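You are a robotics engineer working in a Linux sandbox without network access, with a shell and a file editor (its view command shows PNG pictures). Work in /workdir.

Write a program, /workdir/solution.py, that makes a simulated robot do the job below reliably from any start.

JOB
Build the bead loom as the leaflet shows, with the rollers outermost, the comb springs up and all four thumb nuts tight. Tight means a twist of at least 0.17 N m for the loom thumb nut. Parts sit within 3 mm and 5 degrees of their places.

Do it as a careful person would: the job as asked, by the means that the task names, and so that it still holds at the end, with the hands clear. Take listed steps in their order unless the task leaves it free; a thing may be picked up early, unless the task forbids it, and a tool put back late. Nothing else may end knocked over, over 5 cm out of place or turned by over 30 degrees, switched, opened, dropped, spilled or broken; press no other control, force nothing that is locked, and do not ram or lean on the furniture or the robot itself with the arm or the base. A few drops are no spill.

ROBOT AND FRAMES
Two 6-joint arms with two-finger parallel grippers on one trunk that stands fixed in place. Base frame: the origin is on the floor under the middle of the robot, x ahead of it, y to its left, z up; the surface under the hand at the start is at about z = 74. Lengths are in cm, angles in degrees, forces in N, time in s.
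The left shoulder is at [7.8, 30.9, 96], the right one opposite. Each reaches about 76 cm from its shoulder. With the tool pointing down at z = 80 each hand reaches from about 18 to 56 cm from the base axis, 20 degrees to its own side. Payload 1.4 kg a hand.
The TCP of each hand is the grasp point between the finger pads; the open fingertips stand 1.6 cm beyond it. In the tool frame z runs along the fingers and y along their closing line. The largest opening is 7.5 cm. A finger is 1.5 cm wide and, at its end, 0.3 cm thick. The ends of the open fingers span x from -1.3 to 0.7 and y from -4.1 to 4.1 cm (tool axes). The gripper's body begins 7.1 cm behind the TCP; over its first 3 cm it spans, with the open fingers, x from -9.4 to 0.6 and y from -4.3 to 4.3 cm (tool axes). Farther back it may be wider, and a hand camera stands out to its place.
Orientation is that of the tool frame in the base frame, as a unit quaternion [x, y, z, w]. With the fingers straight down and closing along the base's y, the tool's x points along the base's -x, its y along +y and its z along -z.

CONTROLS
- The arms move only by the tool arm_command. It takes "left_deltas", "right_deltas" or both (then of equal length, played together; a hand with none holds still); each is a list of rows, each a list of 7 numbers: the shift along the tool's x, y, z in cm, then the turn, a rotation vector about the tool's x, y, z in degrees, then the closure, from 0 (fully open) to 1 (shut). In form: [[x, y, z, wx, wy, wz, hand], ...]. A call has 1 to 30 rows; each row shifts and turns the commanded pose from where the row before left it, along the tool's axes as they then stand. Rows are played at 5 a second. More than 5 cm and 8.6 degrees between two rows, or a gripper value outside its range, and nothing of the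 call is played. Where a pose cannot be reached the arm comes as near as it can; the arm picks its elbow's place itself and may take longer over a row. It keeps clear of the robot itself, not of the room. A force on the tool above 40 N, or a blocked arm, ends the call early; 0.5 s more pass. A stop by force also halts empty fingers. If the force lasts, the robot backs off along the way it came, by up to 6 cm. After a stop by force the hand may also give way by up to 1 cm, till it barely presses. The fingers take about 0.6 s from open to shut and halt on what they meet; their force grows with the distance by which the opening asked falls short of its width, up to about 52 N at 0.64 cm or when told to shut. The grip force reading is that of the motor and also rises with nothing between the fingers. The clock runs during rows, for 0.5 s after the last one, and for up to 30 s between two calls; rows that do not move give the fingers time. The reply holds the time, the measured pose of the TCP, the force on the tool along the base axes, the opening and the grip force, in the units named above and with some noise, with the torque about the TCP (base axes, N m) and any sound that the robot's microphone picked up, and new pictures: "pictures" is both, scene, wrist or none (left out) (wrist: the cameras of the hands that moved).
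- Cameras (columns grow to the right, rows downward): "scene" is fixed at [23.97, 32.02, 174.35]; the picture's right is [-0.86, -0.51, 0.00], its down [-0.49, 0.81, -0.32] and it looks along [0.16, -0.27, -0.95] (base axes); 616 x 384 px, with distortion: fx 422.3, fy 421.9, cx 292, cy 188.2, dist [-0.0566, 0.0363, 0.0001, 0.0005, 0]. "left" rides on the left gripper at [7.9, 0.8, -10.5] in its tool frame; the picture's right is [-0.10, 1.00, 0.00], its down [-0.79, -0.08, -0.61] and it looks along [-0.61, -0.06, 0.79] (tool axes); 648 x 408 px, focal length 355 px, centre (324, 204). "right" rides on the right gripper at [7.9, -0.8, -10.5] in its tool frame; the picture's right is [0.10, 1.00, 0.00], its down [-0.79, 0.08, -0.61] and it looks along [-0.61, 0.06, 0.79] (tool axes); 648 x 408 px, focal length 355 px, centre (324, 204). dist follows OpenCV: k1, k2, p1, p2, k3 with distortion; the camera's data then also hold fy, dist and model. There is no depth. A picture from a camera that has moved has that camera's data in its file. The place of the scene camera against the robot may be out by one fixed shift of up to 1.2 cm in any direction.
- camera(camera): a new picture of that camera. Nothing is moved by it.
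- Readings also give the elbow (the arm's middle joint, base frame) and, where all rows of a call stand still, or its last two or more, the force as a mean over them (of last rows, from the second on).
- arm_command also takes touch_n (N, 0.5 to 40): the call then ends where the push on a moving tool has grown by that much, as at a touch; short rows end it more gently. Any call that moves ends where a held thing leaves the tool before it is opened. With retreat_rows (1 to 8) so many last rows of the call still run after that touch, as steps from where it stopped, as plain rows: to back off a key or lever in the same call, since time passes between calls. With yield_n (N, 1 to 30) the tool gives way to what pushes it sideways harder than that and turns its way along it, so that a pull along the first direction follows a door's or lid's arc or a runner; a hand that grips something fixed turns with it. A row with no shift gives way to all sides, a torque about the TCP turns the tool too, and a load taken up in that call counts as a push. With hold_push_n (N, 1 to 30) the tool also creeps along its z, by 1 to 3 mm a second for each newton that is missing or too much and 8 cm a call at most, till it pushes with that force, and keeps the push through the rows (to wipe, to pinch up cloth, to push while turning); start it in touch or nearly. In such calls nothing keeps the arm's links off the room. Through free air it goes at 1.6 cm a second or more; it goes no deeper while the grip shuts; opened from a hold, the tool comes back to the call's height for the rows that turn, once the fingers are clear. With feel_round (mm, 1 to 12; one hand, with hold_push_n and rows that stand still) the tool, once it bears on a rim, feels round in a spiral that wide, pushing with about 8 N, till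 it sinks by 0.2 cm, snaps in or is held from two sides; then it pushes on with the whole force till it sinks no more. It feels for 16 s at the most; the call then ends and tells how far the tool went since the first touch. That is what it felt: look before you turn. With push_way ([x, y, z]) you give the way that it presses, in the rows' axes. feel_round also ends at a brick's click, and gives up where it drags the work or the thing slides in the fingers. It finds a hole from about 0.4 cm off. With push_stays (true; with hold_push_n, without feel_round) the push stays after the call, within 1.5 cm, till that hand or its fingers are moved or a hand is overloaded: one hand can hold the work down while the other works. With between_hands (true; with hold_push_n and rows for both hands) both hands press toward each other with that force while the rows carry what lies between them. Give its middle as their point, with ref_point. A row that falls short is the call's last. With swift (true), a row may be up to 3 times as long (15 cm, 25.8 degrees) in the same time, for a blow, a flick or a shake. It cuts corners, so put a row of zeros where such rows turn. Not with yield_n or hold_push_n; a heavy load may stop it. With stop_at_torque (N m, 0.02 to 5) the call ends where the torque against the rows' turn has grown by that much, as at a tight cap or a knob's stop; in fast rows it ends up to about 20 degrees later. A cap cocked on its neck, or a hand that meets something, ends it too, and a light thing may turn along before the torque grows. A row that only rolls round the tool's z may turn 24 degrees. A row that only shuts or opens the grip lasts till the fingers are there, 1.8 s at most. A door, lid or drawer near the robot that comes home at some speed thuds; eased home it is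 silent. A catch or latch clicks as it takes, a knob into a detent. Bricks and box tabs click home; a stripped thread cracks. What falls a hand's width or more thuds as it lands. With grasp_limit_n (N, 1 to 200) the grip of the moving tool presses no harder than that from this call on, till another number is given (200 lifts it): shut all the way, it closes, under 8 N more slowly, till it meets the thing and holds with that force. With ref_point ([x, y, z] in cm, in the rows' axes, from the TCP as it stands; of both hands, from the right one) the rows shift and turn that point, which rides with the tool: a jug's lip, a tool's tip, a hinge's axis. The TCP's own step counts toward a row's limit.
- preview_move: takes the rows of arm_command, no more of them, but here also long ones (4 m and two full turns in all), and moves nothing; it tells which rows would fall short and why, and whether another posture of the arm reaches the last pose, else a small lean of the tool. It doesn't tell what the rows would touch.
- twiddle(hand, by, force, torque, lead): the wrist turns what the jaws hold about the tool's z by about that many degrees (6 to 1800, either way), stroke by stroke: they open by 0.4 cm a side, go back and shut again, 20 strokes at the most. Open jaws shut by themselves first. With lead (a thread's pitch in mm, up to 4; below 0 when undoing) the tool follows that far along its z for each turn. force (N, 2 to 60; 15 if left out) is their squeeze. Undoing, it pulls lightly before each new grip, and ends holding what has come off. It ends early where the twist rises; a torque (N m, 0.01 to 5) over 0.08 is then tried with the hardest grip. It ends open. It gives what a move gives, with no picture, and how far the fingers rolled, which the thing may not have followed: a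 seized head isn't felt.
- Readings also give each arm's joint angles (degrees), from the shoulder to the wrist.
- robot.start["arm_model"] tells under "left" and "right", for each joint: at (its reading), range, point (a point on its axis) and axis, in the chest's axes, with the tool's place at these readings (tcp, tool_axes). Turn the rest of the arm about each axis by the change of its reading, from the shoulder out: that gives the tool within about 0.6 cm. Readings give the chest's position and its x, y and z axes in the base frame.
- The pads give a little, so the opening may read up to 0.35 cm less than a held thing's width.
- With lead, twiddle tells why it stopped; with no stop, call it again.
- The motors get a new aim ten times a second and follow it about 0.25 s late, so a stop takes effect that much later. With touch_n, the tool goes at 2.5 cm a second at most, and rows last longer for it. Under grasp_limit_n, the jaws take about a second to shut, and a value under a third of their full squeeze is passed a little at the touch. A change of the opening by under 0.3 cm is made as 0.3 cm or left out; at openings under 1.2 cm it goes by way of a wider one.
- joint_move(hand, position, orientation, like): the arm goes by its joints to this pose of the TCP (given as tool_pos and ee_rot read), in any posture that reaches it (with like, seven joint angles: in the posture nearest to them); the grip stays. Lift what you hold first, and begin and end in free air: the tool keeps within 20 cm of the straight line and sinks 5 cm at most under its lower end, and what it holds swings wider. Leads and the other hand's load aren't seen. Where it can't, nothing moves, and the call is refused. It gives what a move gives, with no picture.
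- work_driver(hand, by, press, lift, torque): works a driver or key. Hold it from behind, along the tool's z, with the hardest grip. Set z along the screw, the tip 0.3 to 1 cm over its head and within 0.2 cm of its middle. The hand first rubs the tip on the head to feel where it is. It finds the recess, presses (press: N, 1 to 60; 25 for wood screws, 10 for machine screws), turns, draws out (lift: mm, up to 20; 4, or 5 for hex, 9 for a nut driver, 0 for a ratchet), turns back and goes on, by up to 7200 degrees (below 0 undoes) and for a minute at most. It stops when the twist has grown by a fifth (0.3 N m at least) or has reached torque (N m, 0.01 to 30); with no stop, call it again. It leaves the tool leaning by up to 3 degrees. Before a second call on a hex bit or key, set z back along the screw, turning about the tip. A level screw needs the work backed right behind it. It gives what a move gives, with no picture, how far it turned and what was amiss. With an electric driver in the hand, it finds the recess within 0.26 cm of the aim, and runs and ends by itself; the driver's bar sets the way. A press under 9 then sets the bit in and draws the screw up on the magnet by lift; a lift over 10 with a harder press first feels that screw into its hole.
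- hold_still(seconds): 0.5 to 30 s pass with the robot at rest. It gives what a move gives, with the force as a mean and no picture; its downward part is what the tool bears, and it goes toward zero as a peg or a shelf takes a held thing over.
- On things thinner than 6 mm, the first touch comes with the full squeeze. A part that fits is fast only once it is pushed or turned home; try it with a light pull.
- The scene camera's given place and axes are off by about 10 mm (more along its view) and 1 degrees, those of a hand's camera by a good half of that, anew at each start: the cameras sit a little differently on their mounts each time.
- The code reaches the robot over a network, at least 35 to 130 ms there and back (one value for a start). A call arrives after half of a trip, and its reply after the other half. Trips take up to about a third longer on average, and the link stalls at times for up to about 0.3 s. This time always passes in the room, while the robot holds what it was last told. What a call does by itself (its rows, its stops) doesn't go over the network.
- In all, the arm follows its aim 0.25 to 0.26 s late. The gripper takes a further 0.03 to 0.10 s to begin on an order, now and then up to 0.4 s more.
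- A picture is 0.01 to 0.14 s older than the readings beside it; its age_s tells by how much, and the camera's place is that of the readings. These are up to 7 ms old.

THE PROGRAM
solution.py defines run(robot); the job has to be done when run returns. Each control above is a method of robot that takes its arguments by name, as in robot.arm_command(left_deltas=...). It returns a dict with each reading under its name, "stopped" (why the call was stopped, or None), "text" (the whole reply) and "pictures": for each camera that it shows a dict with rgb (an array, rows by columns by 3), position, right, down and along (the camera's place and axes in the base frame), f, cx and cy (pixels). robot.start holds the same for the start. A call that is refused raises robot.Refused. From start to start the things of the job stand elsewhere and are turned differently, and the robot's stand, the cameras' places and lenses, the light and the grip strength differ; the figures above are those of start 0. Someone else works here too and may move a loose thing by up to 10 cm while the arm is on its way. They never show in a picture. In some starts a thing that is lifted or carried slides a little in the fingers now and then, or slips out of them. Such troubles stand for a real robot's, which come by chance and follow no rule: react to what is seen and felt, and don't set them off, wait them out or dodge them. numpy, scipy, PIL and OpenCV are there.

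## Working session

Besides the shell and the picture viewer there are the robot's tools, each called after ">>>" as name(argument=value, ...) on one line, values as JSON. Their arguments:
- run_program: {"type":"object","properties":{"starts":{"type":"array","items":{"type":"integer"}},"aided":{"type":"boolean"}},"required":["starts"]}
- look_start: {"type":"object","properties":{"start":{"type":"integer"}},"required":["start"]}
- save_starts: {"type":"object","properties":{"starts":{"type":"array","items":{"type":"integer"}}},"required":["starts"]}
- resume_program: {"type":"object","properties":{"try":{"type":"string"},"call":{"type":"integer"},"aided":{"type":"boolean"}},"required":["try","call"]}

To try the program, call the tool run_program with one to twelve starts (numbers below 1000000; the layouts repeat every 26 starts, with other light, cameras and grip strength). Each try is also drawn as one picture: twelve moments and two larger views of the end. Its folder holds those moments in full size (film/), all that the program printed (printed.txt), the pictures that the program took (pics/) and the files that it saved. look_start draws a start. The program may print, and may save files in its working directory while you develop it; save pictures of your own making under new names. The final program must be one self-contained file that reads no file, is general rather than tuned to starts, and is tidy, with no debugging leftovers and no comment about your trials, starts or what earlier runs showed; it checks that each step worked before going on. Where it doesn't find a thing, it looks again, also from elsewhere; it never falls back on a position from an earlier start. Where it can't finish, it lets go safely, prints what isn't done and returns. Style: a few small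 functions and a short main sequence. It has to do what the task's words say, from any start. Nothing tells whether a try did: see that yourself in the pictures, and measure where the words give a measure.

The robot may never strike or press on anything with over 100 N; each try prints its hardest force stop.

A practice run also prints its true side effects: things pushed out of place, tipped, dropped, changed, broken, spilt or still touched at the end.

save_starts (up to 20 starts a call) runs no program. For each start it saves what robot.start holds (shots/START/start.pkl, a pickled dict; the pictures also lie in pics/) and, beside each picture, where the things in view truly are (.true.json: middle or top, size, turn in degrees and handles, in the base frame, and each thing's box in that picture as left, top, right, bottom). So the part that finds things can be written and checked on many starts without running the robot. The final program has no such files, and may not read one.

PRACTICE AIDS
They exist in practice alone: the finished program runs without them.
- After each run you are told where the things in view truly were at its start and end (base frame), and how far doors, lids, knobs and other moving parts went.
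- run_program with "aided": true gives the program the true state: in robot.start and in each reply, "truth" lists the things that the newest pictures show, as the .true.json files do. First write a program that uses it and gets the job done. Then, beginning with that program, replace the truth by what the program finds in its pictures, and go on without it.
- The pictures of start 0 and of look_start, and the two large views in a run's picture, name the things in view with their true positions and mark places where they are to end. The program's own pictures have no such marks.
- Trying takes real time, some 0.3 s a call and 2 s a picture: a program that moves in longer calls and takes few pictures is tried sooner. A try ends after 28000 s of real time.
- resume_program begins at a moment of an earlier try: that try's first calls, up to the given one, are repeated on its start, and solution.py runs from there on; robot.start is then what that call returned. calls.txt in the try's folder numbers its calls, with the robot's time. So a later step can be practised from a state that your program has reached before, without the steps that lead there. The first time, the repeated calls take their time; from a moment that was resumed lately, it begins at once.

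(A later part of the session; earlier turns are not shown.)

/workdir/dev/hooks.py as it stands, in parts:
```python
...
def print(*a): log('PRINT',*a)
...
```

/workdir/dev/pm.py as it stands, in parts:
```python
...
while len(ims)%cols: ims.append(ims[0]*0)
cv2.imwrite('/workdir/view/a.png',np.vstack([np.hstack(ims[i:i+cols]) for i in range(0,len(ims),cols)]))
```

View /workdir/runs/035_start142/film.png

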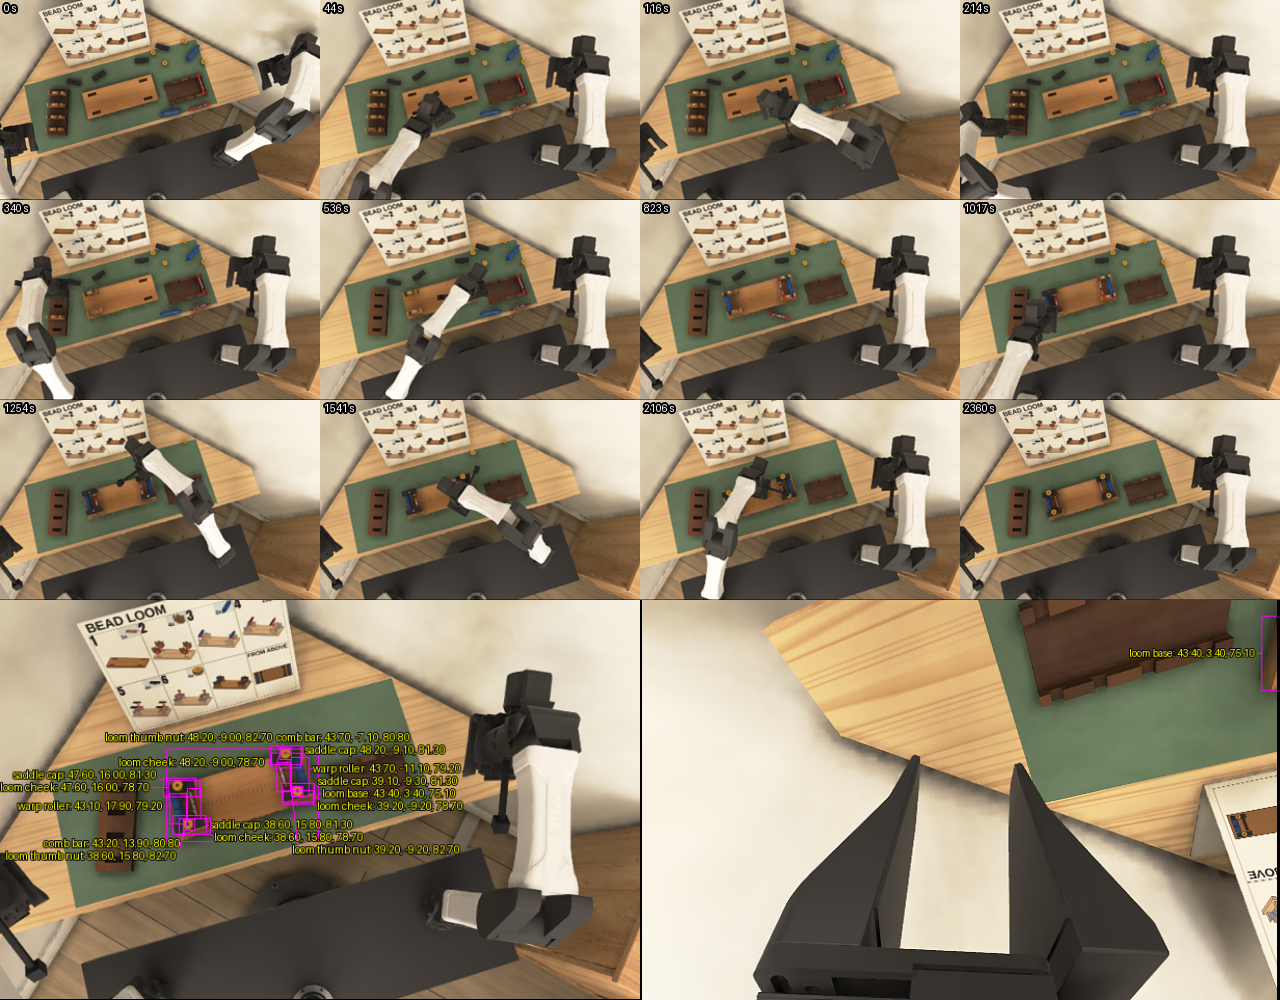

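>>> run_program(starts=[123,124,137,131,133,140,144,147,152,154,158,162], aided=false)

```text
start 123: the program ran to its end; ended at 2728 s after 1337 calls; force stops 0; side effects: none; picture: runs/036_start123/film.png
truly, at the start (base frame, cm): loom base middle [47.3, 14.2, 75.1], turned -90.0 degrees; loom cheek middle [40.6, 43.9, 78.5], turned -86.0 degrees; saddle cap middle [62.3, 30.2, 74.7], turned -105.0 degrees; loom cheek middle [46.1, 44.3, 78.5], turned 94.0 degrees; saddle cap middle [33.7, -0.3, 74.7], turned 129.0 degrees; loom cheek middle [51.5, 44.7, 78.5], turned -86.0 degrees; saddle cap middle [62.2, 13.5, 74.7], turned -81.0 degrees; loom cheek middle [57.0, 45.2, 78.5], turned -86.0 degrees; saddle cap middle [62.2, -0.3, 74.7], turned -104.0 degrees; warp roller middle [33.6, -11.7, 75.2], turned 150.0 degrees; comb bar middle [66.3, -20.4, 75.2], turned 162.0 degrees; warp roller middle [42.3, -15.0, 75.9], turned -90.0 degrees; comb bar middle [35.2, -29.1, 75.2], turned 179.0 degrees; loom thumb nut middle [54.4, -8.4, 74.7], turned -173.0 degrees; loom thumb nut middle [64.7, -8.3, 74.7], turned -124.0 degrees; loom thumb nut middle [50.8, -29.5, 74.7], turned -80.0 degrees
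truly, at the end (base frame, cm): loom base middle [47.2, 14.2, 75.1], turned -90.0 degrees; loom cheek middle [51.7, 26.7, 78.7], turned 89.0 degrees; saddle cap middle [51.7, 1.7, 81.3], turned -91.0 degrees; loom cheek middle [42.7, 26.7, 78.7], turned 90.0 degrees; saddle cap middle [51.8, 26.7, 81.3], turned -91.0 degrees; loom cheek middle [42.6, 1.7, 78.7], turned -91.0 degrees; saddle cap middle [42.7, 26.8, 81.3], turned -91.0 degrees; loom cheek middle [51.6, 1.7, 78.7], turned -90.0 degrees; saddle cap middle [42.6, 1.7, 81.3], turned 89.0 degrees; warp roller middle [47.1, -0.3, 79.2], turned 90.0 degrees; comb bar middle [47.2, 24.7, 80.8], turned -90.0 degrees; warp roller middle [47.3, 28.7, 79.2], turned -90.0 degrees; comb bar middle [47.2, 3.7, 80.8], turned 90.0 degrees; loom thumb nut middle [51.7, 26.7, 82.7], turned -167.0 degrees; loom thumb nut middle [42.7, 26.7, 82.7], turned 108.0 degrees; loom thumb nut middle [42.6, 1.7, 82.7], turned 91.0 degrees
roller: the roller lies otherwise than it seemed
cap: the way is out of reach
thumb nut: the fingers do not get round the thumb nut
The loom is built.

start 124: the program ran to its end; ended at 2295 s after 1134 calls; force stops 0; side effects: none; picture: runs/036_start124/film.png
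truly, at the start (base frame, cm): loom base middle [40.2, 7.1, 75.1], turned -90.0 degrees; loom cheek middle [36.6, 36.5, 78.5], turned -79.0 degrees; saddle cap middle [52.3, 25.2, 74.7], turned -100.0 degrees; loom cheek middle [42.0, 37.5, 78.5], turned 101.0 degrees; saddle cap middle [55.5, 12.0, 74.7], turned -98.0 degrees; loom cheek middle [47.4, 38.6, 78.5], turned -79.0 degrees; saddle cap middle [54.8, -0.6, 74.7], turned -84.0 degrees; loom cheek middle [52.8, 39.6, 78.5], turned -79.0 degrees; saddle cap middle [56.1, -31.9, 74.7], turned -133.0 degrees; warp roller middle [35.2, -16.7, 75.9], turned -90.0 degrees; comb bar middle [27.3, -36.9, 75.2], turned -151.0 degrees; warp roller middle [34.8, -32.4, 75.6], turned -146.0 degrees; comb bar middle [47.7, -36.6, 75.2], turned -101.0 degrees; loom thumb nut middle [47.4, -15.8, 74.7], turned 163.0 degrees; loom thumb nut middle [55.6, -20.1, 74.7], turned -66.0 degrees; loom thumb nut middle [54.2, -11.1, 74.7], turned -81.0 degrees
truly, at the end (base frame, cm): loom base middle [40.2, 7.1, 75.1], turned -90.0 degrees; loom cheek middle [44.7, 19.6, 78.7], turned 90.0 degrees; saddle cap middle [44.7, 19.6, 81.3], turned 89.0 degrees; loom cheek middle [35.7, 19.6, 78.7], turned 90.0 degrees; saddle cap middle [35.7, 19.6, 81.3], turned -90.0 degrees; loom cheek middle [35.7, -5.4, 78.7], turned -90.0 degrees; saddle cap middle [44.7, -5.5, 81.3], turned -89.0 degrees; loom cheek middle [44.7, -5.4, 78.7], turned -90.0 degrees; saddle cap middle [35.7, -5.5, 81.3], turned -90.0 degrees; warp roller middle [40.2, 21.6, 79.2], turned -90.0 degrees; comb bar middle [40.2, -3.4, 80.8], turned -90.0 degrees; warp roller middle [40.1, -7.4, 79.2], turned -90.0 degrees; comb bar middle [40.2, 17.6, 80.8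], turned 90.0 degrees; loom thumb nut middle [44.7, -5.4, 82.7], turned -93.0 degrees; loom thumb nut middle [35.7, -5.4, 82.7], turned 87.0 degrees; loom thumb nut middle [44.7, 19.6, 82.7], turned -149.0 degrees
cap: the way is out of reach
The loom is built.

start 137: the program ran to its end; ended at 2455 s after 1201 calls; force stops 0; side effects: none; picture: runs/036_start137/film.png
truly, at the start (base frame, cm): loom base middle [43.8, 3.5, 75.1], turned -90.0 degrees; loom cheek middle [38.7, 34.7, 78.5], turned -88.0 degrees; saddle cap middle [57.3, 18.5, 74.7], turned -90.0 degrees; loom cheek middle [44.2, 34.9, 78.5], turned 92.0 degrees; saddle cap middle [60.9, 28.9, 74.7], turned 33.0 degrees; loom cheek middle [49.7, 35.1, 78.5], turned -88.0 degrees; saddle cap middle [58.7, 0.8, 74.7], turned -75.0 degrees; loom cheek middle [55.2, 35.4, 78.5], turned -88.0 degrees; saddle cap middle [59.7, -25.4, 74.7], turned -41.0 degrees; warp roller middle [38.4, -21.5, 75.9], turned -89.0 degrees; comb bar middle [49.1, -41.3, 75.2], turned -32.0 degrees; warp roller middle [48.0, -31.6, 75.2], turned -32.0 degrees; comb bar middle [32.3, -36.8, 75.2], turned 1.0 degrees; loom thumb nut middle [52.5, -22.8, 74.7], turned -158.0 degrees; loom thumb nut middle [54.7, -15.9, 74.7], turned 22.0 degrees; loom thumb nut middle [59.8, -19.7, 74.7], turned 43.0 degrees
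truly, at the end (base frame, cm): loom base middle [43.7, 3.5, 75.1], turned -90.0 degrees; loom cheek middle [48.2, 16.0, 78.7], turned 90.0 degrees; saddle cap middle [48.2, 16.0, 81.3], turned -91.0 degrees; loom cheek middle [48.2, -9.0, 78.7], turned -90.0 degrees; saddle cap middle [39.2, -9.0, 81.3], turned -90.0 degrees; loom cheek middle [39.2, -9.0, 78.7], turned -90.0 degrees; saddle cap middle [39.2, 16.1, 81.3], turned -90.0 degrees; loom cheek middle [39.2, 16.0, 78.7], turned 90.0 degrees; saddle cap middle [48.2, -9.0, 81.3], turned 90.0 degrees; warp roller middle [43.7, 18.1, 79.2], turned -90.0 degrees; comb bar middle [43.7, -7.0, 80.8], turned -90.0 degrees; warp roller middle [43.7, -11.0, 79.2], turned -90.0 degrees; comb bar middle [43.6, 14.1, 80.8], turned -90.0 degrees; loom thumb nut middle [48.2, -9.0, 82.7], turned 179.0 degrees; loom thumb nut middle [39.2, -9.0, 82.7], turned 170.0 degrees; loom thumb nut middle [48.2, 16.0, 82.7], turned -169.0 degrees
cap: the cap lies otherwise than it seemed
The loom is built.

start 131: the program ran to its end; ended at 2403 s after 1189 calls; force stops 0; side effects: none; picture: runs/036_start131/film.png
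truly, at the start (base frame, cm): loom base middle [43.8, 3.5, 75.1], turned -90.0 degrees; loom cheek middle [37.4, 37.1, 78.5], turned -111.0 degrees; saddle cap middle [58.0, 24.3, 74.7], turned -112.0 degrees; loom cheek middle [42.5, 35.2, 78.5], turned 69.0 degrees; saddle cap middle [58.5, 13.2, 74.7], turned -81.0 degrees; loom cheek middle [47.6, 33.2, 78.5], turned -111.0 degrees; saddle cap middle [57.3, -1.4, 74.7], turned -63.0 degrees; loom cheek middle [52.8, 31.2, 78.5], turned -111.0 degrees; saddle cap middle [58.2, -13.4, 74.7], turned -83.0 degrees; warp roller middle [50.2, -19.8, 75.2], turned -27.0 degrees; comb bar middle [38.1, -31.2, 75.9], turned -96.0 degrees; warp roller middle [38.6, -26.4, 75.9], turned -96.0 degrees; comb bar middle [44.2, -38.8, 75.2], turned 128.0 degrees; loom thumb nut middle [53.4, -37.6, 74.7], turned -127.0 degrees; loom thumb nut middle [59.9, -35.1, 74.7], turned -106.0 degrees; loom thumb nut middle [57.7, -21.8, 74.7], turned -163.0 degrees
truly, at the end (base frame, cm): loom base middle [43.7, 3.5, 75.1], turned -90.0 degrees; loom cheek middle [48.2, -8.9, 78.7], turned -90.0 degrees; saddle cap middle [39.1, 16.1, 81.3], turned 90.0 degrees; loom cheek middle [39.2, -9.0, 78.7], turned -90.0 degrees; saddle cap middle [48.1, 16.1, 81.3], turned -90.0 degrees; loom cheek middle [48.1, 16.1, 78.7], turned 90.0 degrees; saddle cap middle [39.2, -9.0, 81.3], turned -89.0 degrees; loom cheek middle [39.1, 16.0, 78.7], turned 90.0 degrees; saddle cap middle [48.2, -8.9, 81.3], turned -90.0 degrees; warp roller middle [43.6, 18.0, 79.2], turned -90.0 degrees; comb bar middle [43.7, -6.9, 80.8], turned -90.0 degrees; warp roller middle [43.7, -10.9, 79.2], turned -90.0 degrees; comb bar middle [43.6, 14.1, 80.8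], turned -90.0 degrees; loom thumb nut middle [48.2, -8.9, 82.7], turned -119.0 degrees; loom thumb nut middle [48.1, 16.1, 82.7], turned 137.0 degrees; loom thumb nut middle [39.2, -9.0, 82.7], turned 140.0 degrees
cap: something is in the way
The loom is built.

start 133: the program ran to its end; ended at 2491 s after 1263 calls; force stops 0; side effects: none; picture: runs/036_start133/film.png
truly, at the start (base frame, cm): loom base middle [36.7, 10.6, 75.1], turned -90.0 degrees; loom cheek middle [28.9, 39.5, 78.5], turned -84.0 degrees; saddle cap middle [48.1, 32.8, 74.7], turned 48.0 degrees; loom cheek middle [34.4, 40.1, 78.5], turned 96.0 degrees; saddle cap middle [51.4, 14.7, 74.7], turned -91.0 degrees; loom cheek middle [39.8, 40.7, 78.5], turned -84.0 degrees; saddle cap middle [51.7, 4.0, 74.7], turned -97.0 degrees; loom cheek middle [45.3, 41.3, 78.5], turned -84.0 degrees; saddle cap middle [52.2, -27.4, 74.7], turned 89.0 degrees; warp roller middle [46.8, -9.1, 75.2], turned -45.0 degrees; comb bar middle [45.1, -25.6, 75.2], turned -37.0 degrees; warp roller middle [31.7, -18.6, 75.9], turned -90.0 degrees; comb bar middle [25.6, -33.6, 75.2], turned 42.0 degrees; loom thumb nut middle [49.3, -33.7, 74.7], turned 55.0 degrees; loom thumb nut middle [55.0, -17.7, 74.7], turned -113.0 degrees; loom thumb nut middle [50.5, -15.6, 74.7], turned -131.0 degrees
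truly, at the end (base frame, cm): loom base middle [36.7, 10.6, 75.1], turned -90.0 degrees; loom cheek middle [41.1, -1.9, 78.7], turned -90.0 degrees; saddle cap middle [41.2, 23.1, 81.3], turned 90.0 degrees; loom cheek middle [32.2, -1.9, 78.7], turned -90.0 degrees; saddle cap middle [32.2, 23.1, 81.3], turned 89.0 degrees; loom cheek middle [41.1, 23.1, 78.7], turned 90.0 degrees; saddle cap middle [32.2, -1.9, 81.3], turned -89.0 degrees; loom cheek middle [32.1, 23.1, 78.7], turned 90.0 degrees; saddle cap middle [41.1, -1.9, 81.3], turned 89.0 degrees; warp roller middle [36.7, 25.1, 79.2], turned -90.0 degrees; comb bar middle [36.6, 21.1, 80.8], turned 90.0 degrees; warp roller middle [36.6, -3.9, 79.2], turned -90.0 degrees; comb bar middle [36.6, 0.1, 80.8], turned 90.0 degrees; loom thumb nut middle [32.1, 23.1, 82.7], turned -129.0 degrees; loom thumb nut middle [32.2, -1.9, 82.7], turned 32.0 degrees; loom thumb nut middle [41.1, -1.9, 82.7], turned 166.0 degrees
cap: the arm falls short
cap: the arm falls short
cap: the cap is not where it was
thumb nut: something is in the way
The loom is built.

start 140: the program ran to its end; ended at 2700 s after 1491 calls; force stops 0; side effects: none; picture: runs/036_start140/film.png
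truly, at the start (base frame, cm): loom base middle [47.3, 14.1, 75.1], turned -90.0 degrees; loom cheek middle [37.4, 44.9, 78.5], turned -91.0 degrees; saddle cap middle [59.6, 31.7, 74.7], turned -97.0 degrees; loom cheek middle [42.9, 44.8, 78.5], turned 89.0 degrees; saddle cap middle [62.2, 17.8, 74.7], turned -81.0 degrees; loom cheek middle [48.4, 44.7, 78.5], turned -91.0 degrees; saddle cap middle [60.8, 9.1, 74.7], turned -90.0 degrees; loom cheek middle [53.9, 44.5, 78.5], turned -91.0 degrees; saddle cap middle [61.7, -1.1, 74.7], turned -92.0 degrees; warp roller middle [41.8, -9.5, 75.9], turned -87.0 degrees; comb bar middle [42.3, -19.7, 75.9], turned -87.0 degrees; warp roller middle [42.0, -14.9, 75.9], turned -87.0 degrees; comb bar middle [47.7, -29.0, 75.2], turned 128.0 degrees; loom thumb nut middle [53.8, -28.9, 74.7], turned -41.0 degrees; loom thumb nut middle [55.2, -8.0, 74.7], turned 21.0 degrees; loom thumb nut middle [64.8, -26.6, 74.7], turned 159.0 degrees
truly, at the end (base frame, cm): loom base middle [47.3, 14.1, 75.1], turned -90.0 degrees; loom cheek middle [51.8, 26.7, 78.7], turned 90.0 degrees; saddle cap middle [42.8, 1.7, 81.3], turned -91.0 degrees; loom cheek middle [42.8, 1.6, 78.7], turned -91.0 degrees; saddle cap middle [42.7, 26.6, 81.3], turned -90.0 degrees; loom cheek middle [42.8, 26.6, 78.7], turned 90.0 degrees; saddle cap middle [51.8, 1.6, 81.3], turned -91.0 degrees; loom cheek middle [51.8, 1.7, 78.7], turned -90.0 degrees; saddle cap middle [51.7, 26.7, 81.3], turned 90.0 degrees; warp roller middle [47.3, 28.7, 79.2], turned -90.0 degrees; comb bar middle [47.2, 24.6, 80.8], turned -90.0 degrees; warp roller middle [47.2, -0.3, 79.2], turned -90.0 degrees; comb bar middle [47.2, 3.7, 80.8], turned 90.0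 degrees; loom thumb nut middle [42.8, 1.6, 82.7], turned 75.0 degrees; loom thumb nut middle [51.8, 1.7, 82.7], turned 70.0 degrees; loom thumb nut middle [42.8, 26.6, 82.7], turned 90.0 degrees
comb bar: the comb bar does not sit right
cap: the cap is not where it was
cap: the cap lies otherwise than it seemed
The loom is built.

start 144: the program ran to its end; ended at 2809 s after 1451 calls; force stops 0; side effects: none; picture: runs/036_start144/film.png
truly, at the start (base frame, cm): loom base middle [47.3, 7.1, 75.1], turned -90.0 degrees; loom cheek middle [38.3, 36.5, 78.5], turned -89.0 degrees; saddle cap middle [61.1, 22.1, 74.7], turned -101.0 degrees; loom cheek middle [43.8, 36.6, 78.5], turned 91.0 degrees; saddle cap middle [61.6, 11.6, 74.7], turned -122.0 degrees; loom cheek middle [49.3, 36.7, 78.5], turned -89.0 degrees; saddle cap middle [62.5, 2.8, 74.7], turned -83.0 degrees; loom cheek middle [54.8, 36.7, 78.5], turned -89.0 degrees; saddle cap middle [60.7, -8.9, 74.7], turned -89.0 degrees; warp roller middle [40.1, -13.9, 75.5], turned 43.0 degrees; comb bar middle [42.3, -26.9, 75.9], turned -90.0 degrees; warp roller middle [54.9, -35.8, 75.2], turned -96.0 degrees; comb bar middle [42.3, -31.5, 75.9], turned -90.0 degrees; loom thumb nut middle [64.9, -26.6, 74.7], turned -45.0 degrees; loom thumb nut middle [60.9, -21.8, 74.7], turned -125.0 degrees; loom thumb nut middle [32.2, -8.1, 74.7], turned -135.0 degrees
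truly, at the end (base frame, cm): loom base middle [47.2, 7.1, 75.1], turned -90.0 degrees; loom cheek middle [51.7, -5.4, 78.7], turned -90.0 degrees; saddle cap middle [51.7, 19.6, 81.3], turned -90.0 degrees; loom cheek middle [51.8, 19.6, 78.7], turned 90.0 degrees; saddle cap middle [42.7, -5.4, 81.3], turned 90.0 degrees; loom cheek middle [42.8, -5.4, 78.7], turned -90.0 degrees; saddle cap middle [42.8, 19.5, 81.3], turned -90.0 degrees; loom cheek middle [42.8, 19.6, 78.7], turned 89.0 degrees; saddle cap middle [51.8, -5.5, 81.3], turned -90.0 degrees; warp roller middle [47.3, -7.4, 79.2], turned -90.0 degrees; comb bar middle [47.2, -3.4, 80.8], turned -90.0 degrees; warp roller middle [47.3, 21.5, 79.2], turned -90.0 degrees; comb bar middle [47.2, 17.6, 80.8], turned 90.0 degrees; loom thumb nut middle [42.8, 19.6, 82.7], turned 127.0 degrees; loom thumb nut middle [51.7, -5.4, 82.7], turned -77.0 degrees; loom thumb nut middle [51.8, 19.6, 82.7], turned -125.0 degrees
cap: the fingers do not get round the cap
cap: the cap lies otherwise than it seemed
The loom is built.

start 147: the program ran to its end; ended at 2343 s after 1192 calls; force stops 0; side effects: none; picture: runs/036_start147/film.png
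truly, at the start (base frame, cm): loom base middle [43.8, 17.7, 75.1], turned -90.0 degrees; loom cheek middle [34.2, 47.6, 78.5], turned -95.0 degrees; saddle cap middle [62.2, 42.0, 74.7], turned 74.0 degrees; loom cheek middle [39.7, 47.1, 78.5], turned 85.0 degrees; saddle cap middle [59.1, 27.4, 74.7], turned -89.0 degrees; loom cheek middle [45.1, 46.6, 78.5], turned -95.0 degrees; saddle cap middle [57.4, 12.4, 74.7], turned -114.0 degrees; loom cheek middle [50.6, 46.1, 78.5], turned -95.0 degrees; saddle cap middle [60.0, -4.1, 74.7], turned -59.0 degrees; warp roller middle [38.8, -6.1, 75.9], turned -90.0 degrees; comb bar middle [38.8, -16.3, 75.9], turned -90.0 degrees; warp roller middle [31.0, -25.1, 75.2], turned 24.0 degrees; comb bar middle [54.6, -19.8, 75.2], turned -11.0 degrees; loom thumb nut middle [49.8, -4.3, 74.7], turned -62.0 degrees; loom thumb nut middle [61.8, -12.3, 74.7], turned -110.0 degrees; loom thumb nut middle [56.0, -10.0, 74.7], turned 131.0 degrees
truly, at the end (base frame, cm): loom base middle [43.7, 17.7, 75.1], turned -90.0 degrees; loom cheek middle [48.2, 30.2, 78.7], turned 90.0 degrees; saddle cap middle [39.2, 30.2, 81.3], turned -90.0 degrees; loom cheek middle [48.3, 5.2, 78.7], turned -90.0 degrees; saddle cap middle [48.2, 30.2, 81.3], turned -90.0 degrees; loom cheek middle [39.2, 30.2, 78.7], turned 90.0 degrees; saddle cap middle [48.3, 5.3, 81.3], turned -91.0 degrees; loom cheek middle [39.3, 5.2, 78.7], turned -90.0 degrees; saddle cap middle [39.2, 5.2, 81.3], turned -90.0 degrees; warp roller middle [43.7, 32.2, 79.2], turned -90.0 degrees; comb bar middle [43.9, 7.2, 80.8], turned -90.0 degrees; warp roller middle [43.7, 3.2, 79.2], turned -90.0 degrees; comb bar middle [43.7, 28.2, 80.8], turned -90.0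 degrees; loom thumb nut middle [39.2, 30.2, 82.7], turned 168.0 degrees; loom thumb nut middle [48.3, 5.2, 82.7], turned -73.0 degrees; loom thumb nut middle [48.2, 30.2, 82.7], turned -96.0 degrees
The loom is built.

start 152: the program ran to its end; ended at 2943 s after 1581 calls; force stops 0; side effects: none; picture: runs/036_start152/film.png
truly, at the start (base frame, cm): loom base middle [47.3, 7.1, 75.1], turned -90.0 degrees; loom cheek middle [42.9, 34.1, 78.5], turned -73.0 degrees; saddle cap middle [63.9, 31.1, 74.7], turned 15.0 degrees; loom cheek middle [48.1, 35.8, 78.5], turned 107.0 degrees; saddle cap middle [62.7, 13.7, 74.7], turned -54.0 degrees; loom cheek middle [53.4, 37.4, 78.5], turned -73.0 degrees; saddle cap middle [61.9, 0.2, 74.7], turned -85.0 degrees; loom cheek middle [58.6, 39.0, 78.5], turned -73.0 degrees; saddle cap middle [59.0, -29.0, 74.7], turned -103.0 degrees; warp roller middle [53.1, -37.8, 75.2], turned -78.0 degrees; comb bar middle [41.7, -27.5, 75.9], turned -88.0 degrees; warp roller middle [41.5, -22.7, 75.9], turned -88.0 degrees; comb bar middle [41.8, -32.1, 75.9], turned -88.0 degrees; loom thumb nut middle [66.1, -17.7, 74.7], turned -86.0 degrees; loom thumb nut middle [53.2, -15.6, 74.7], turned 86.0 degrees; loom thumb nut middle [60.1, -19.0, 74.7], turned 44.0 degrees
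truly, at the end (base frame, cm): loom base middle [47.3, 7.1, 75.1], turned -90.0 degrees; loom cheek middle [51.8, 19.6, 78.7], turned 89.0 degrees; saddle cap middle [51.8, 19.6, 81.3], turned -90.0 degrees; loom cheek middle [42.8, 19.6, 78.7], turned 90.0 degrees; saddle cap middle [42.8, 19.7, 81.3], turned -90.0 degrees; loom cheek middle [51.8, -5.4, 78.7], turned -90.0 degrees; saddle cap middle [51.8, -5.4, 81.3], turned -90.0 degrees; loom cheek middle [42.8, -5.4, 78.7], turned -90.0 degrees; saddle cap middle [42.8, -5.5, 81.3], turned 90.0 degrees; warp roller middle [47.4, 21.6, 79.2], turned 90.0 degrees; comb bar middle [47.3, 17.6, 80.8], turned -90.0 degrees; warp roller middle [47.2, -7.4, 79.2], turned -90.0 degrees; comb bar middle [47.3, -3.4, 80.8], turned -90.0 degrees; loom thumb nut middle [51.8, 19.6, 82.7], turned 38.0 degrees; loom thumb nut middle [42.8, -5.4, 82.7], turned -161.0 degrees; loom thumb nut middle [51.8, -5.4, 82.7], turned 89.0 degrees
cap: the cap does not sit right
cap: the cap is not where it was
The loom is built.

start 154: the program ran to its end; ended at 2750 s after 1549 calls; force stops 0; side effects: none; picture: runs/036_start154/film.png
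truly, at the start (base frame, cm): loom base middle [47.3, 0.0, 75.1], turned -90.0 degrees; loom cheek middle [37.4, 30.2, 78.5], turned -88.0 degrees; saddle cap middle [60.8, 15.0, 74.7], turned -90.0 degrees; loom cheek middle [42.9, 30.4, 78.5], turned 92.0 degrees; saddle cap middle [63.8, 23.9, 74.7], turned -82.0 degrees; loom cheek middle [48.4, 30.6, 78.5], turned -88.0 degrees; saddle cap middle [62.4, 1.5, 74.7], turned -94.0 degrees; loom cheek middle [53.9, 30.8, 78.5], turned -88.0 degrees; saddle cap middle [33.5, -16.4, 74.7], turned 89.0 degrees; warp roller middle [50.7, -43.6, 75.2], turned -55.0 degrees; comb bar middle [60.8, -38.4, 75.2], turned 58.0 degrees; warp roller middle [42.3, -29.2, 75.9], turned -90.0 degrees; comb bar middle [35.5, -37.7, 75.2], turned 177.0 degrees; loom thumb nut middle [59.7, -43.8, 74.7], turned 44.0 degrees; loom thumb nut middle [62.4, -27.4, 74.7], turned -179.0 degrees; loom thumb nut middle [56.0, -23.5, 74.7], turned -10.0 degrees
truly, at the end (base frame, cm): loom base middle [47.3, 0.0, 75.1], turned -90.0 degrees; loom cheek middle [51.8, -12.5, 78.7], turned -91.0 degrees; saddle cap middle [51.8, 12.6, 81.3], turned -91.0 degrees; loom cheek middle [51.8, 12.5, 78.7], turned 90.0 degrees; saddle cap middle [42.8, 12.5, 81.3], turned -90.0 degrees; loom cheek middle [42.8, -12.5, 78.7], turned -91.0 degrees; saddle cap middle [42.8, -12.6, 81.3], turned -91.0 degrees; loom cheek middle [42.8, 12.5, 78.7], turned 90.0 degrees; saddle cap middle [51.8, -12.5, 81.3], turned 89.0 degrees; warp roller middle [47.4, 14.5, 79.2], turned -90.0 degrees; comb bar middle [47.3, -10.5, 80.8], turned 90.0 degrees; warp roller middle [47.2, -14.5, 79.2], turned -90.0 degrees; comb bar middle [47.3, 10.5, 80.8],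 turned 90.0 degrees; loom thumb nut middle [51.8, 12.5, 82.7], turned 93.0 degrees; loom thumb nut middle [42.8, 12.5, 82.7], turned -124.0 degrees; loom thumb nut middle [42.8, -12.5, 82.7], turned 163.0 degrees
cap: the cap lies otherwise than it seemed
The loom is built.

start 158: the program ran to its end; ended at 2286 s after 1163 calls; force stops 0; side effects: none; picture: runs/036_start158/film.png
truly, at the start (base frame, cm): loom base middle [40.2, 0.0, 75.1], turned -90.0 degrees; loom cheek middle [36.0, 32.7, 78.5], turned -112.0 degrees; saddle cap middle [53.5, 17.1, 74.7], turned 37.0 degrees; loom cheek middle [41.1, 30.7, 78.5], turned 68.0 degrees; saddle cap middle [54.1, 5.4, 74.7], turned -92.0 degrees; loom cheek middle [46.2, 28.6, 78.5], turned -112.0 degrees; saddle cap middle [54.8, -5.8, 74.7], turned -88.0 degrees; loom cheek middle [51.3, 26.6, 78.5], turned -112.0 degrees; saddle cap middle [55.0, -20.3, 74.7], turned -76.0 degrees; warp roller middle [35.2, -23.8, 75.9], turned -90.0 degrees; comb bar middle [43.3, -42.7, 75.2], turned -44.0 degrees; warp roller middle [54.2, -39.6, 75.2], turned 148.0 degrees; comb bar middle [29.6, -44.0, 75.2], turned -67.0 degrees; loom thumb nut middle [48.3, -23.8, 74.7], turned 96.0 degrees; loom thumb nut middle [51.0, -34.5, 74.7], turned 140.0 degrees; loom thumb nut middle [25.5, -16.3, 74.7], turned -149.0 degrees
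truly, at the end (base frame, cm): loom base middle [40.2, 0.0, 75.1], turned -90.0 degrees; loom cheek middle [44.7, -12.5, 78.7], turned -90.0 degrees; saddle cap middle [35.7, 12.5, 81.3], turned -91.0 degrees; loom cheek middle [35.7, -12.5, 78.7], turned -90.0 degrees; saddle cap middle [44.7, 12.5, 81.3], turned -90.0 degrees; loom cheek middle [44.7, 12.5, 78.7], turned 89.0 degrees; saddle cap middle [44.7, -12.6, 81.3], turned -90.0 degrees; loom cheek middle [35.7, 12.5, 78.7], turned 89.0 degrees; saddle cap middle [35.7, -12.4, 81.3], turned -90.0 degrees; warp roller middle [40.2, -14.5, 79.2], turned -90.0 degrees; comb bar middle [40.2, 10.5, 80.8], turned -90.0 degrees; warp roller middle [40.3, 14.5, 79.2], turned 90.0 degrees; comb bar middle [40.3, -10.5, 80.8], turned -90.0 degrees; loom thumb nut middle [44.7, -12.5, 82.7], turned 42.0 degrees; loom thumb nut middle [35.7, -12.5, 82.7], turned 177.0 degrees; loom thumb nut middle [44.7, 12.5, 82.7], turned -106.0 degrees
roller: the roller does not sit right
The loom is built.

start 162: the program ran to its end; ended at 2692 s after 1440 calls; force stops 0; side effects: none; picture: runs/036_start162/film.png
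truly, at the start (base frame, cm): loom base middle [43.8, 3.5, 75.1], turned -90.0 degrees; loom cheek middle [35.0, 36.5, 78.5], turned -99.0 degrees; saddle cap middle [60.4, 29.4, 74.7], turned 73.0 degrees; loom cheek middle [40.4, 35.6, 78.5], turned 81.0 degrees; saddle cap middle [58.8, 11.8, 74.7], turned -77.0 degrees; loom cheek middle [45.8, 34.7, 78.5], turned -99.0 degrees; saddle cap middle [57.9, -6.6, 74.7], turned -67.0 degrees; loom cheek middle [51.2, 33.8, 78.5], turned -99.0 degrees; saddle cap middle [57.3, -31.3, 74.7], turned -4.0 degrees; warp roller middle [38.8, -20.3, 75.9], turned -90.0 degrees; comb bar middle [31.3, -29.3, 75.2], turned 170.0 degrees; warp roller middle [50.1, -41.0, 75.2], turned 38.0 degrees; comb bar middle [38.8, -35.1, 75.9], turned -90.0 degrees; loom thumb nut middle [31.4, -12.4, 74.7], turned -33.0 degrees; loom thumb nut middle [59.3, -18.0, 74.7], turned -158.0 degrees; loom thumb nut middle [52.2, -18.9, 74.7], turned 166.0 degrees
truly, at the end (base frame, cm): loom base middle [43.7, 3.6, 75.1], turned -90.0 degrees; loom cheek middle [48.2, -8.9, 78.7], turned -90.0 degrees; saddle cap middle [39.2, -8.9, 81.3], turned 90.0 degrees; loom cheek middle [39.2, -8.9, 78.7], turned -90.0 degrees; saddle cap middle [48.2, 16.1, 81.3], turned -90.0 degrees; loom cheek middle [48.2, 16.1, 78.7], turned 90.0 degrees; saddle cap middle [39.2, 16.1, 81.3], turned -91.0 degrees; loom cheek middle [39.2, 16.1, 78.7], turned 90.0 degrees; saddle cap middle [48.2, -8.9, 81.3], turned 90.0 degrees; warp roller middle [43.8, 18.1, 79.2], turned -90.0 degrees; comb bar middle [43.7, 14.0, 80.8], turned 90.0 degrees; warp roller middle [43.7, -10.9, 79.2], turned 90.0 degrees; comb bar middle [43.7, -6.9, 80.8], turned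 -90.0 degrees; loom thumb nut middle [48.2, 16.1, 82.7], turned 89.0 degrees; loom thumb nut middle [39.2, 16.1, 82.7], turned 70.0 degrees; loom thumb nut middle [39.2, -8.9, 82.7], turned -52.0 degrees
thumb nut: the fingers do not get round the thumb nut
The loom is built.
```

```bash
cd /workdir && for d in runs/035_* runs/036_*; do cmp -s $d/solution.py solution.py && echo -n "same " || echo -n "DIFF "; done; echo; python3 - <<'EOF'
import glob,cv2,numpy as np
tiles=[]
for d in sorted(glob.glob('/workdir/runs/035_*')+glob.glob('/workdir/runs/036_*')):
    f=sorted(glob.glob(d+'/film/*.png'))
    im=cv2.imread([x for x in f if '/11_' in x][0])
    hsv=cv2.cvtColor(im,cv2.COLOR_BGR2HSV)
    blue=(hsv[...,0]>100)&(hsv[...,0]<120)&(hsv[...,1]>130)&(hsv[...,2]>50)
    ys,xs=np.nonzero(blue); cx,cy=int((np.percentile(xs,3)+np.percentile(xs,97))/2),int((np.percentile(ys,3)+np.percentile(ys,97))/2)
    w=int(im.shape[1]*0.17); h=int(w*0.62)
    t=cv2.resize(im[max(cy-h,0):cy+h,max(cx-w,0):cx+w],(480,298),interpolation=cv2.INTER_CUBIC)
    cv2.putText(t,d[-3:],(4,18),0,.6,(255,255,255),2); tiles.append(t)
print(im.shape)
tiles+=[np.zeros_like(tiles[0])]*(-len(tiles)%3)
cv2.imwrite('/workdir/view/a.png',np.vstack([np.hstack(tiles[i:i+3]) for i in range(0,len(tiles),3)]))
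EOF
sed -n 90,110p dev/hooks.py | cut -c1-260
```

```text
same same same same same same same same same same same same same same 
(400, 640, 3)
    t0=s.tool; r=_screw(s,axis,turns,**o); d=untwist(inv(shift(*axis))@s.tool@inv(t0)@shift(*axis)); P=s.reply
    log('  SCREW stop',r,'of %.0f'%turns[-1],'went',d,'T',np.array(P[s.name+'_wrist_torque']),'F',np.array(P[s.name+'_contact_force']),'gap',s.gap,'grip',P[s.name+'_grasp_force'],'lag',s.command-s.motors)
    return r
Arm.screw=screw
def nut_truth(robot,at):
    T=[t for t in (robot.truth['things'] if isinstance(robot.truth,dict) else robot.truth or []) if 'nut' in t['name']]
    return T and min(T,key=lambda t:norm(np.array(t['centre'])-at))
_lp=Bench.locate_part
def locate_part(b,view,part,*s):
    m=_lp(b,view,part,*s)
    if part.kind is NUTS and part.seat is not None:
        t=nut_truth(b.arms[0].robot,spot(part.pose)); log('  NUT',untwist(inv(b.base@NUTS.seats[part.seat])@part.pose)[:5],'truth',t and {k:v for k,v in t.items() if k not in('name','size','box')})
    if part.kind is CHEEKS: log('    proof %.2f'%part.proof)
    return m
Bench.locate_part=locate_part
traced('start_thread',None,lambda r,b,a:log('  caught',r))
traced('is_fast',None,lambda r,b,a:log('  fast',r))
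_ss=sight_seat
def sight_seat(b,arm,seat):
    g=_ss(b,arm,seat)
    if arm.load.kind is NUTS:
```

View /workdir/view/a.png

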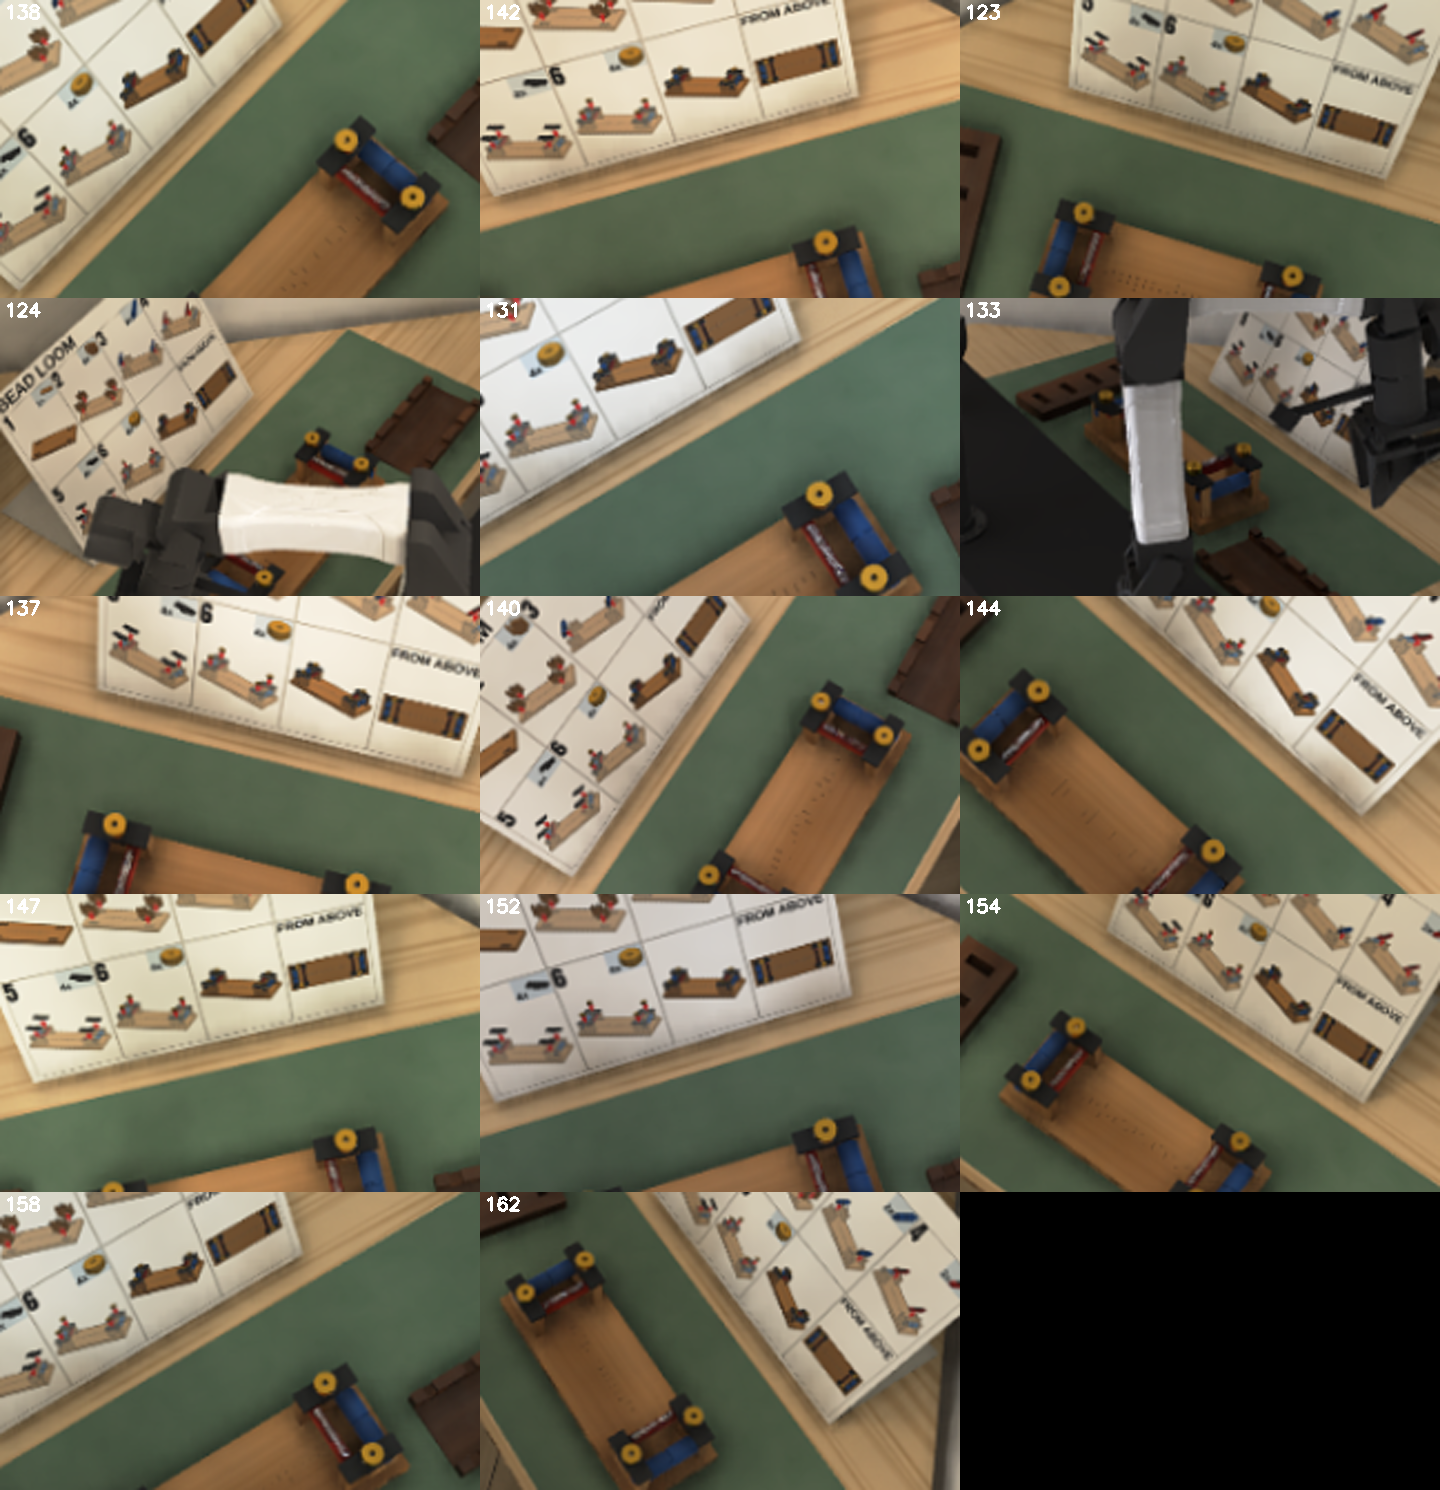

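```bash
cd /workdir && python3 - <<'EOF'
import glob,cv2,numpy as np
tiles=[]
for d in sorted(glob.glob('/workdir/runs/035_*')+glob.glob('/workdir/runs/036_*')):
    f=sorted(glob.glob(d+'/film/*.png'))
    im=cv2.imread([x for x in f if '/11_' in x][0])
    hsv=cv2.cvtColor(im,cv2.COLOR_BGR2HSV)
    blue=((hsv[...,0]>100)&(hsv[...,0]<120)&(hsv[...,1]>130)&(hsv[...,2]>50)).astype(np.uint8)
    n,l,st,c=cv2.connectedComponentsWithStats(blue); k=1+np.argsort(-st[1:,4])[:2]
    cx,cy=c[k].mean(0).astype(int); w,h=100,80
    im=cv2.copyMakeBorder(im,h,h,w,w,0)
    t=cv2.resize(im[cy:cy+2*h,cx:cx+2*w],(380,304),interpolation=cv2.INTER_CUBIC)
    cv2.putText(t,d[-3:],(4,18),0,.6,(255,255,255),2); tiles.append(t)
tiles+=[np.zeros_like(tiles[0])]*(-len(tiles)%4)
cv2.imwrite('/workdir/view/a.png',np.vstack([np.hstack(tiles[i:i+4]) for i in range(0,len(tiles),4)]))
EOF
grep -n "def screw" -A26 src/e_arm.py; grep -h "SCREW" runs/032_start76/log.txt | tail -9 | cut -c1-200
```

```text
277:    def screw(self, point, turns, **options):
278-        """Turns the tool clockwise about a point's plumb line, a row to each angle, bearing down a little.
279-
280-        Returns the twist that it meets in the end, or NaN if the twist has stopped it or made the pads slip.
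281-        """
282-        path = self.angles_for(about(shift(*point), turn(Z, -turns)) @ self.tool)
283-        path = path[np.cumprod(joint_room(path) > -1) > 0]
284-        if not len(path):
285-            raise Trouble("the hand can turn no farther")
286-        stopped = self.play(self.commands_for(path, 3.0), **options)
287-        if stopped and ("torque" in stopped or "held thing" in stopped):
288-            return np.nan
289-        self.check(stopped)
290-        return self.reply[self.name + "_wrist_torque"][Z]
291-
292-    def rest(self, **options):
293-        self.play([self.angles + PRELOAD - DROOP] * 2, **options)
294-
295-    def set_gap(self, gap, **options):
296-        """Lets the joints come to rest and moves the fingers."""
297-        self.play([self.angles + PRELOAD - DROOP] * 4,
298-                  np.repeat([self.closure, np.clip(1 - gap / OPEN, 0, 1)], 2), **options)
299-
300-    def ease_grip(self):
301-        """Opens the fingers a little if they are shut."""
302-        self.set_gap(approach_gap(self.gap) if self.closure == 1 else self.gap)
303-
[1312 2574s]   SCREW stop 0.07 of 210 went [  0.05  -0.25  -0.1   -0.05   0.29 150.21] T [0.   0.05 0.07] F [ 2.1 -0.6  3.2] gap 2.24 grip 24.1 lag [ 0.64 -1.11  1.19 -0.77 -1.51 -1.2 ]
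[1318 2591s]   SCREW stop 0.21 of 210 went [ -0.02  -0.02  -0.09  -0.14  -0.06 151.43] T [0.06 0.04 0.21] F [ 0.4 -0.2  2.1] gap 2.28 grip 24.1 lag [ 0.39 -1.11  1.2  -0.62 -1.71 -2.18]
[1325 2604s]   SCREW stop 0.2 of 2 went [-0.03 -0.02 -0.04 -0.06  0.03 -1.01] T [-0.01  0.01  0.2 ] F [-2.2 -0.4  0.5] gap 2.24 grip 50.6 lag [-0.04  2.11 -1.08  1.12  0.68 -2.21]
[1326 2606s]   SCREW stop 0.22 of 3 went [-0.01  0.08  0.   -0.01  0.1  -1.49] T [-0.03  0.01  0.22] F [-1.  -0.8  2.5] gap 2.24 grip 49.8 lag [-0.09  2.01 -0.79  0.86  0.6  -2.24]
[1327 2607s]   SCREW stop 0.24 of 4 went [ 0.06 -0.03  0.01 -0.07  0.17 -2.12] T [-0.01 -0.04  0.24] F [-1.3 -0.4  0.5] gap 2.24 grip 49.2 lag [-0.01  1.89 -0.6   0.65  0.63 -2.37]
[1328 2609s]   SCREW stop 0.24 of 4 went [-0.06  0.05 -0.01 -0.05 -0.01 -2.46] T [ 0.09 -0.05  0.24] F [-2.7 -2.3  1.9] gap 2.24 grip 49.5 lag [-0.11  2.23 -1.21  1.07  0.7  -2.42]
[1329 2611s]   SCREW stop 0.28 of 5 went [ 0.04 -0.08  0.   -0.01 -0.05 -2.93] T [ 0.11 -0.04  0.28] F [-3.1 -1.7  1.8] gap 2.24 grip 50.0 lag [-0.01  2.28 -1.23  1.06  0.69 -2.76]
[1330 2612s]   SCREW stop 0.36 of 5 went [ 0.    0.09  0.01 -0.1   0.09 -3.11] T [ 0.09 -0.07  0.36] F [-3.3 -2.   2.7] gap 2.24 grip 49.5 lag [-0.13  2.09 -0.91  0.7   0.69 -2.93]
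[1331 2614s]   SCREW stop 0.38 of 5 went [ 0.04  0.04  0.02 -0.18  0.22 -2.81] T [ 0.07 -0.12  0.38] F [-2.2 -0.9  1.7] gap 2.24 grip 50.1 lag [-0.56  2.   -0.74  0.43  0.7  -3.29]
```

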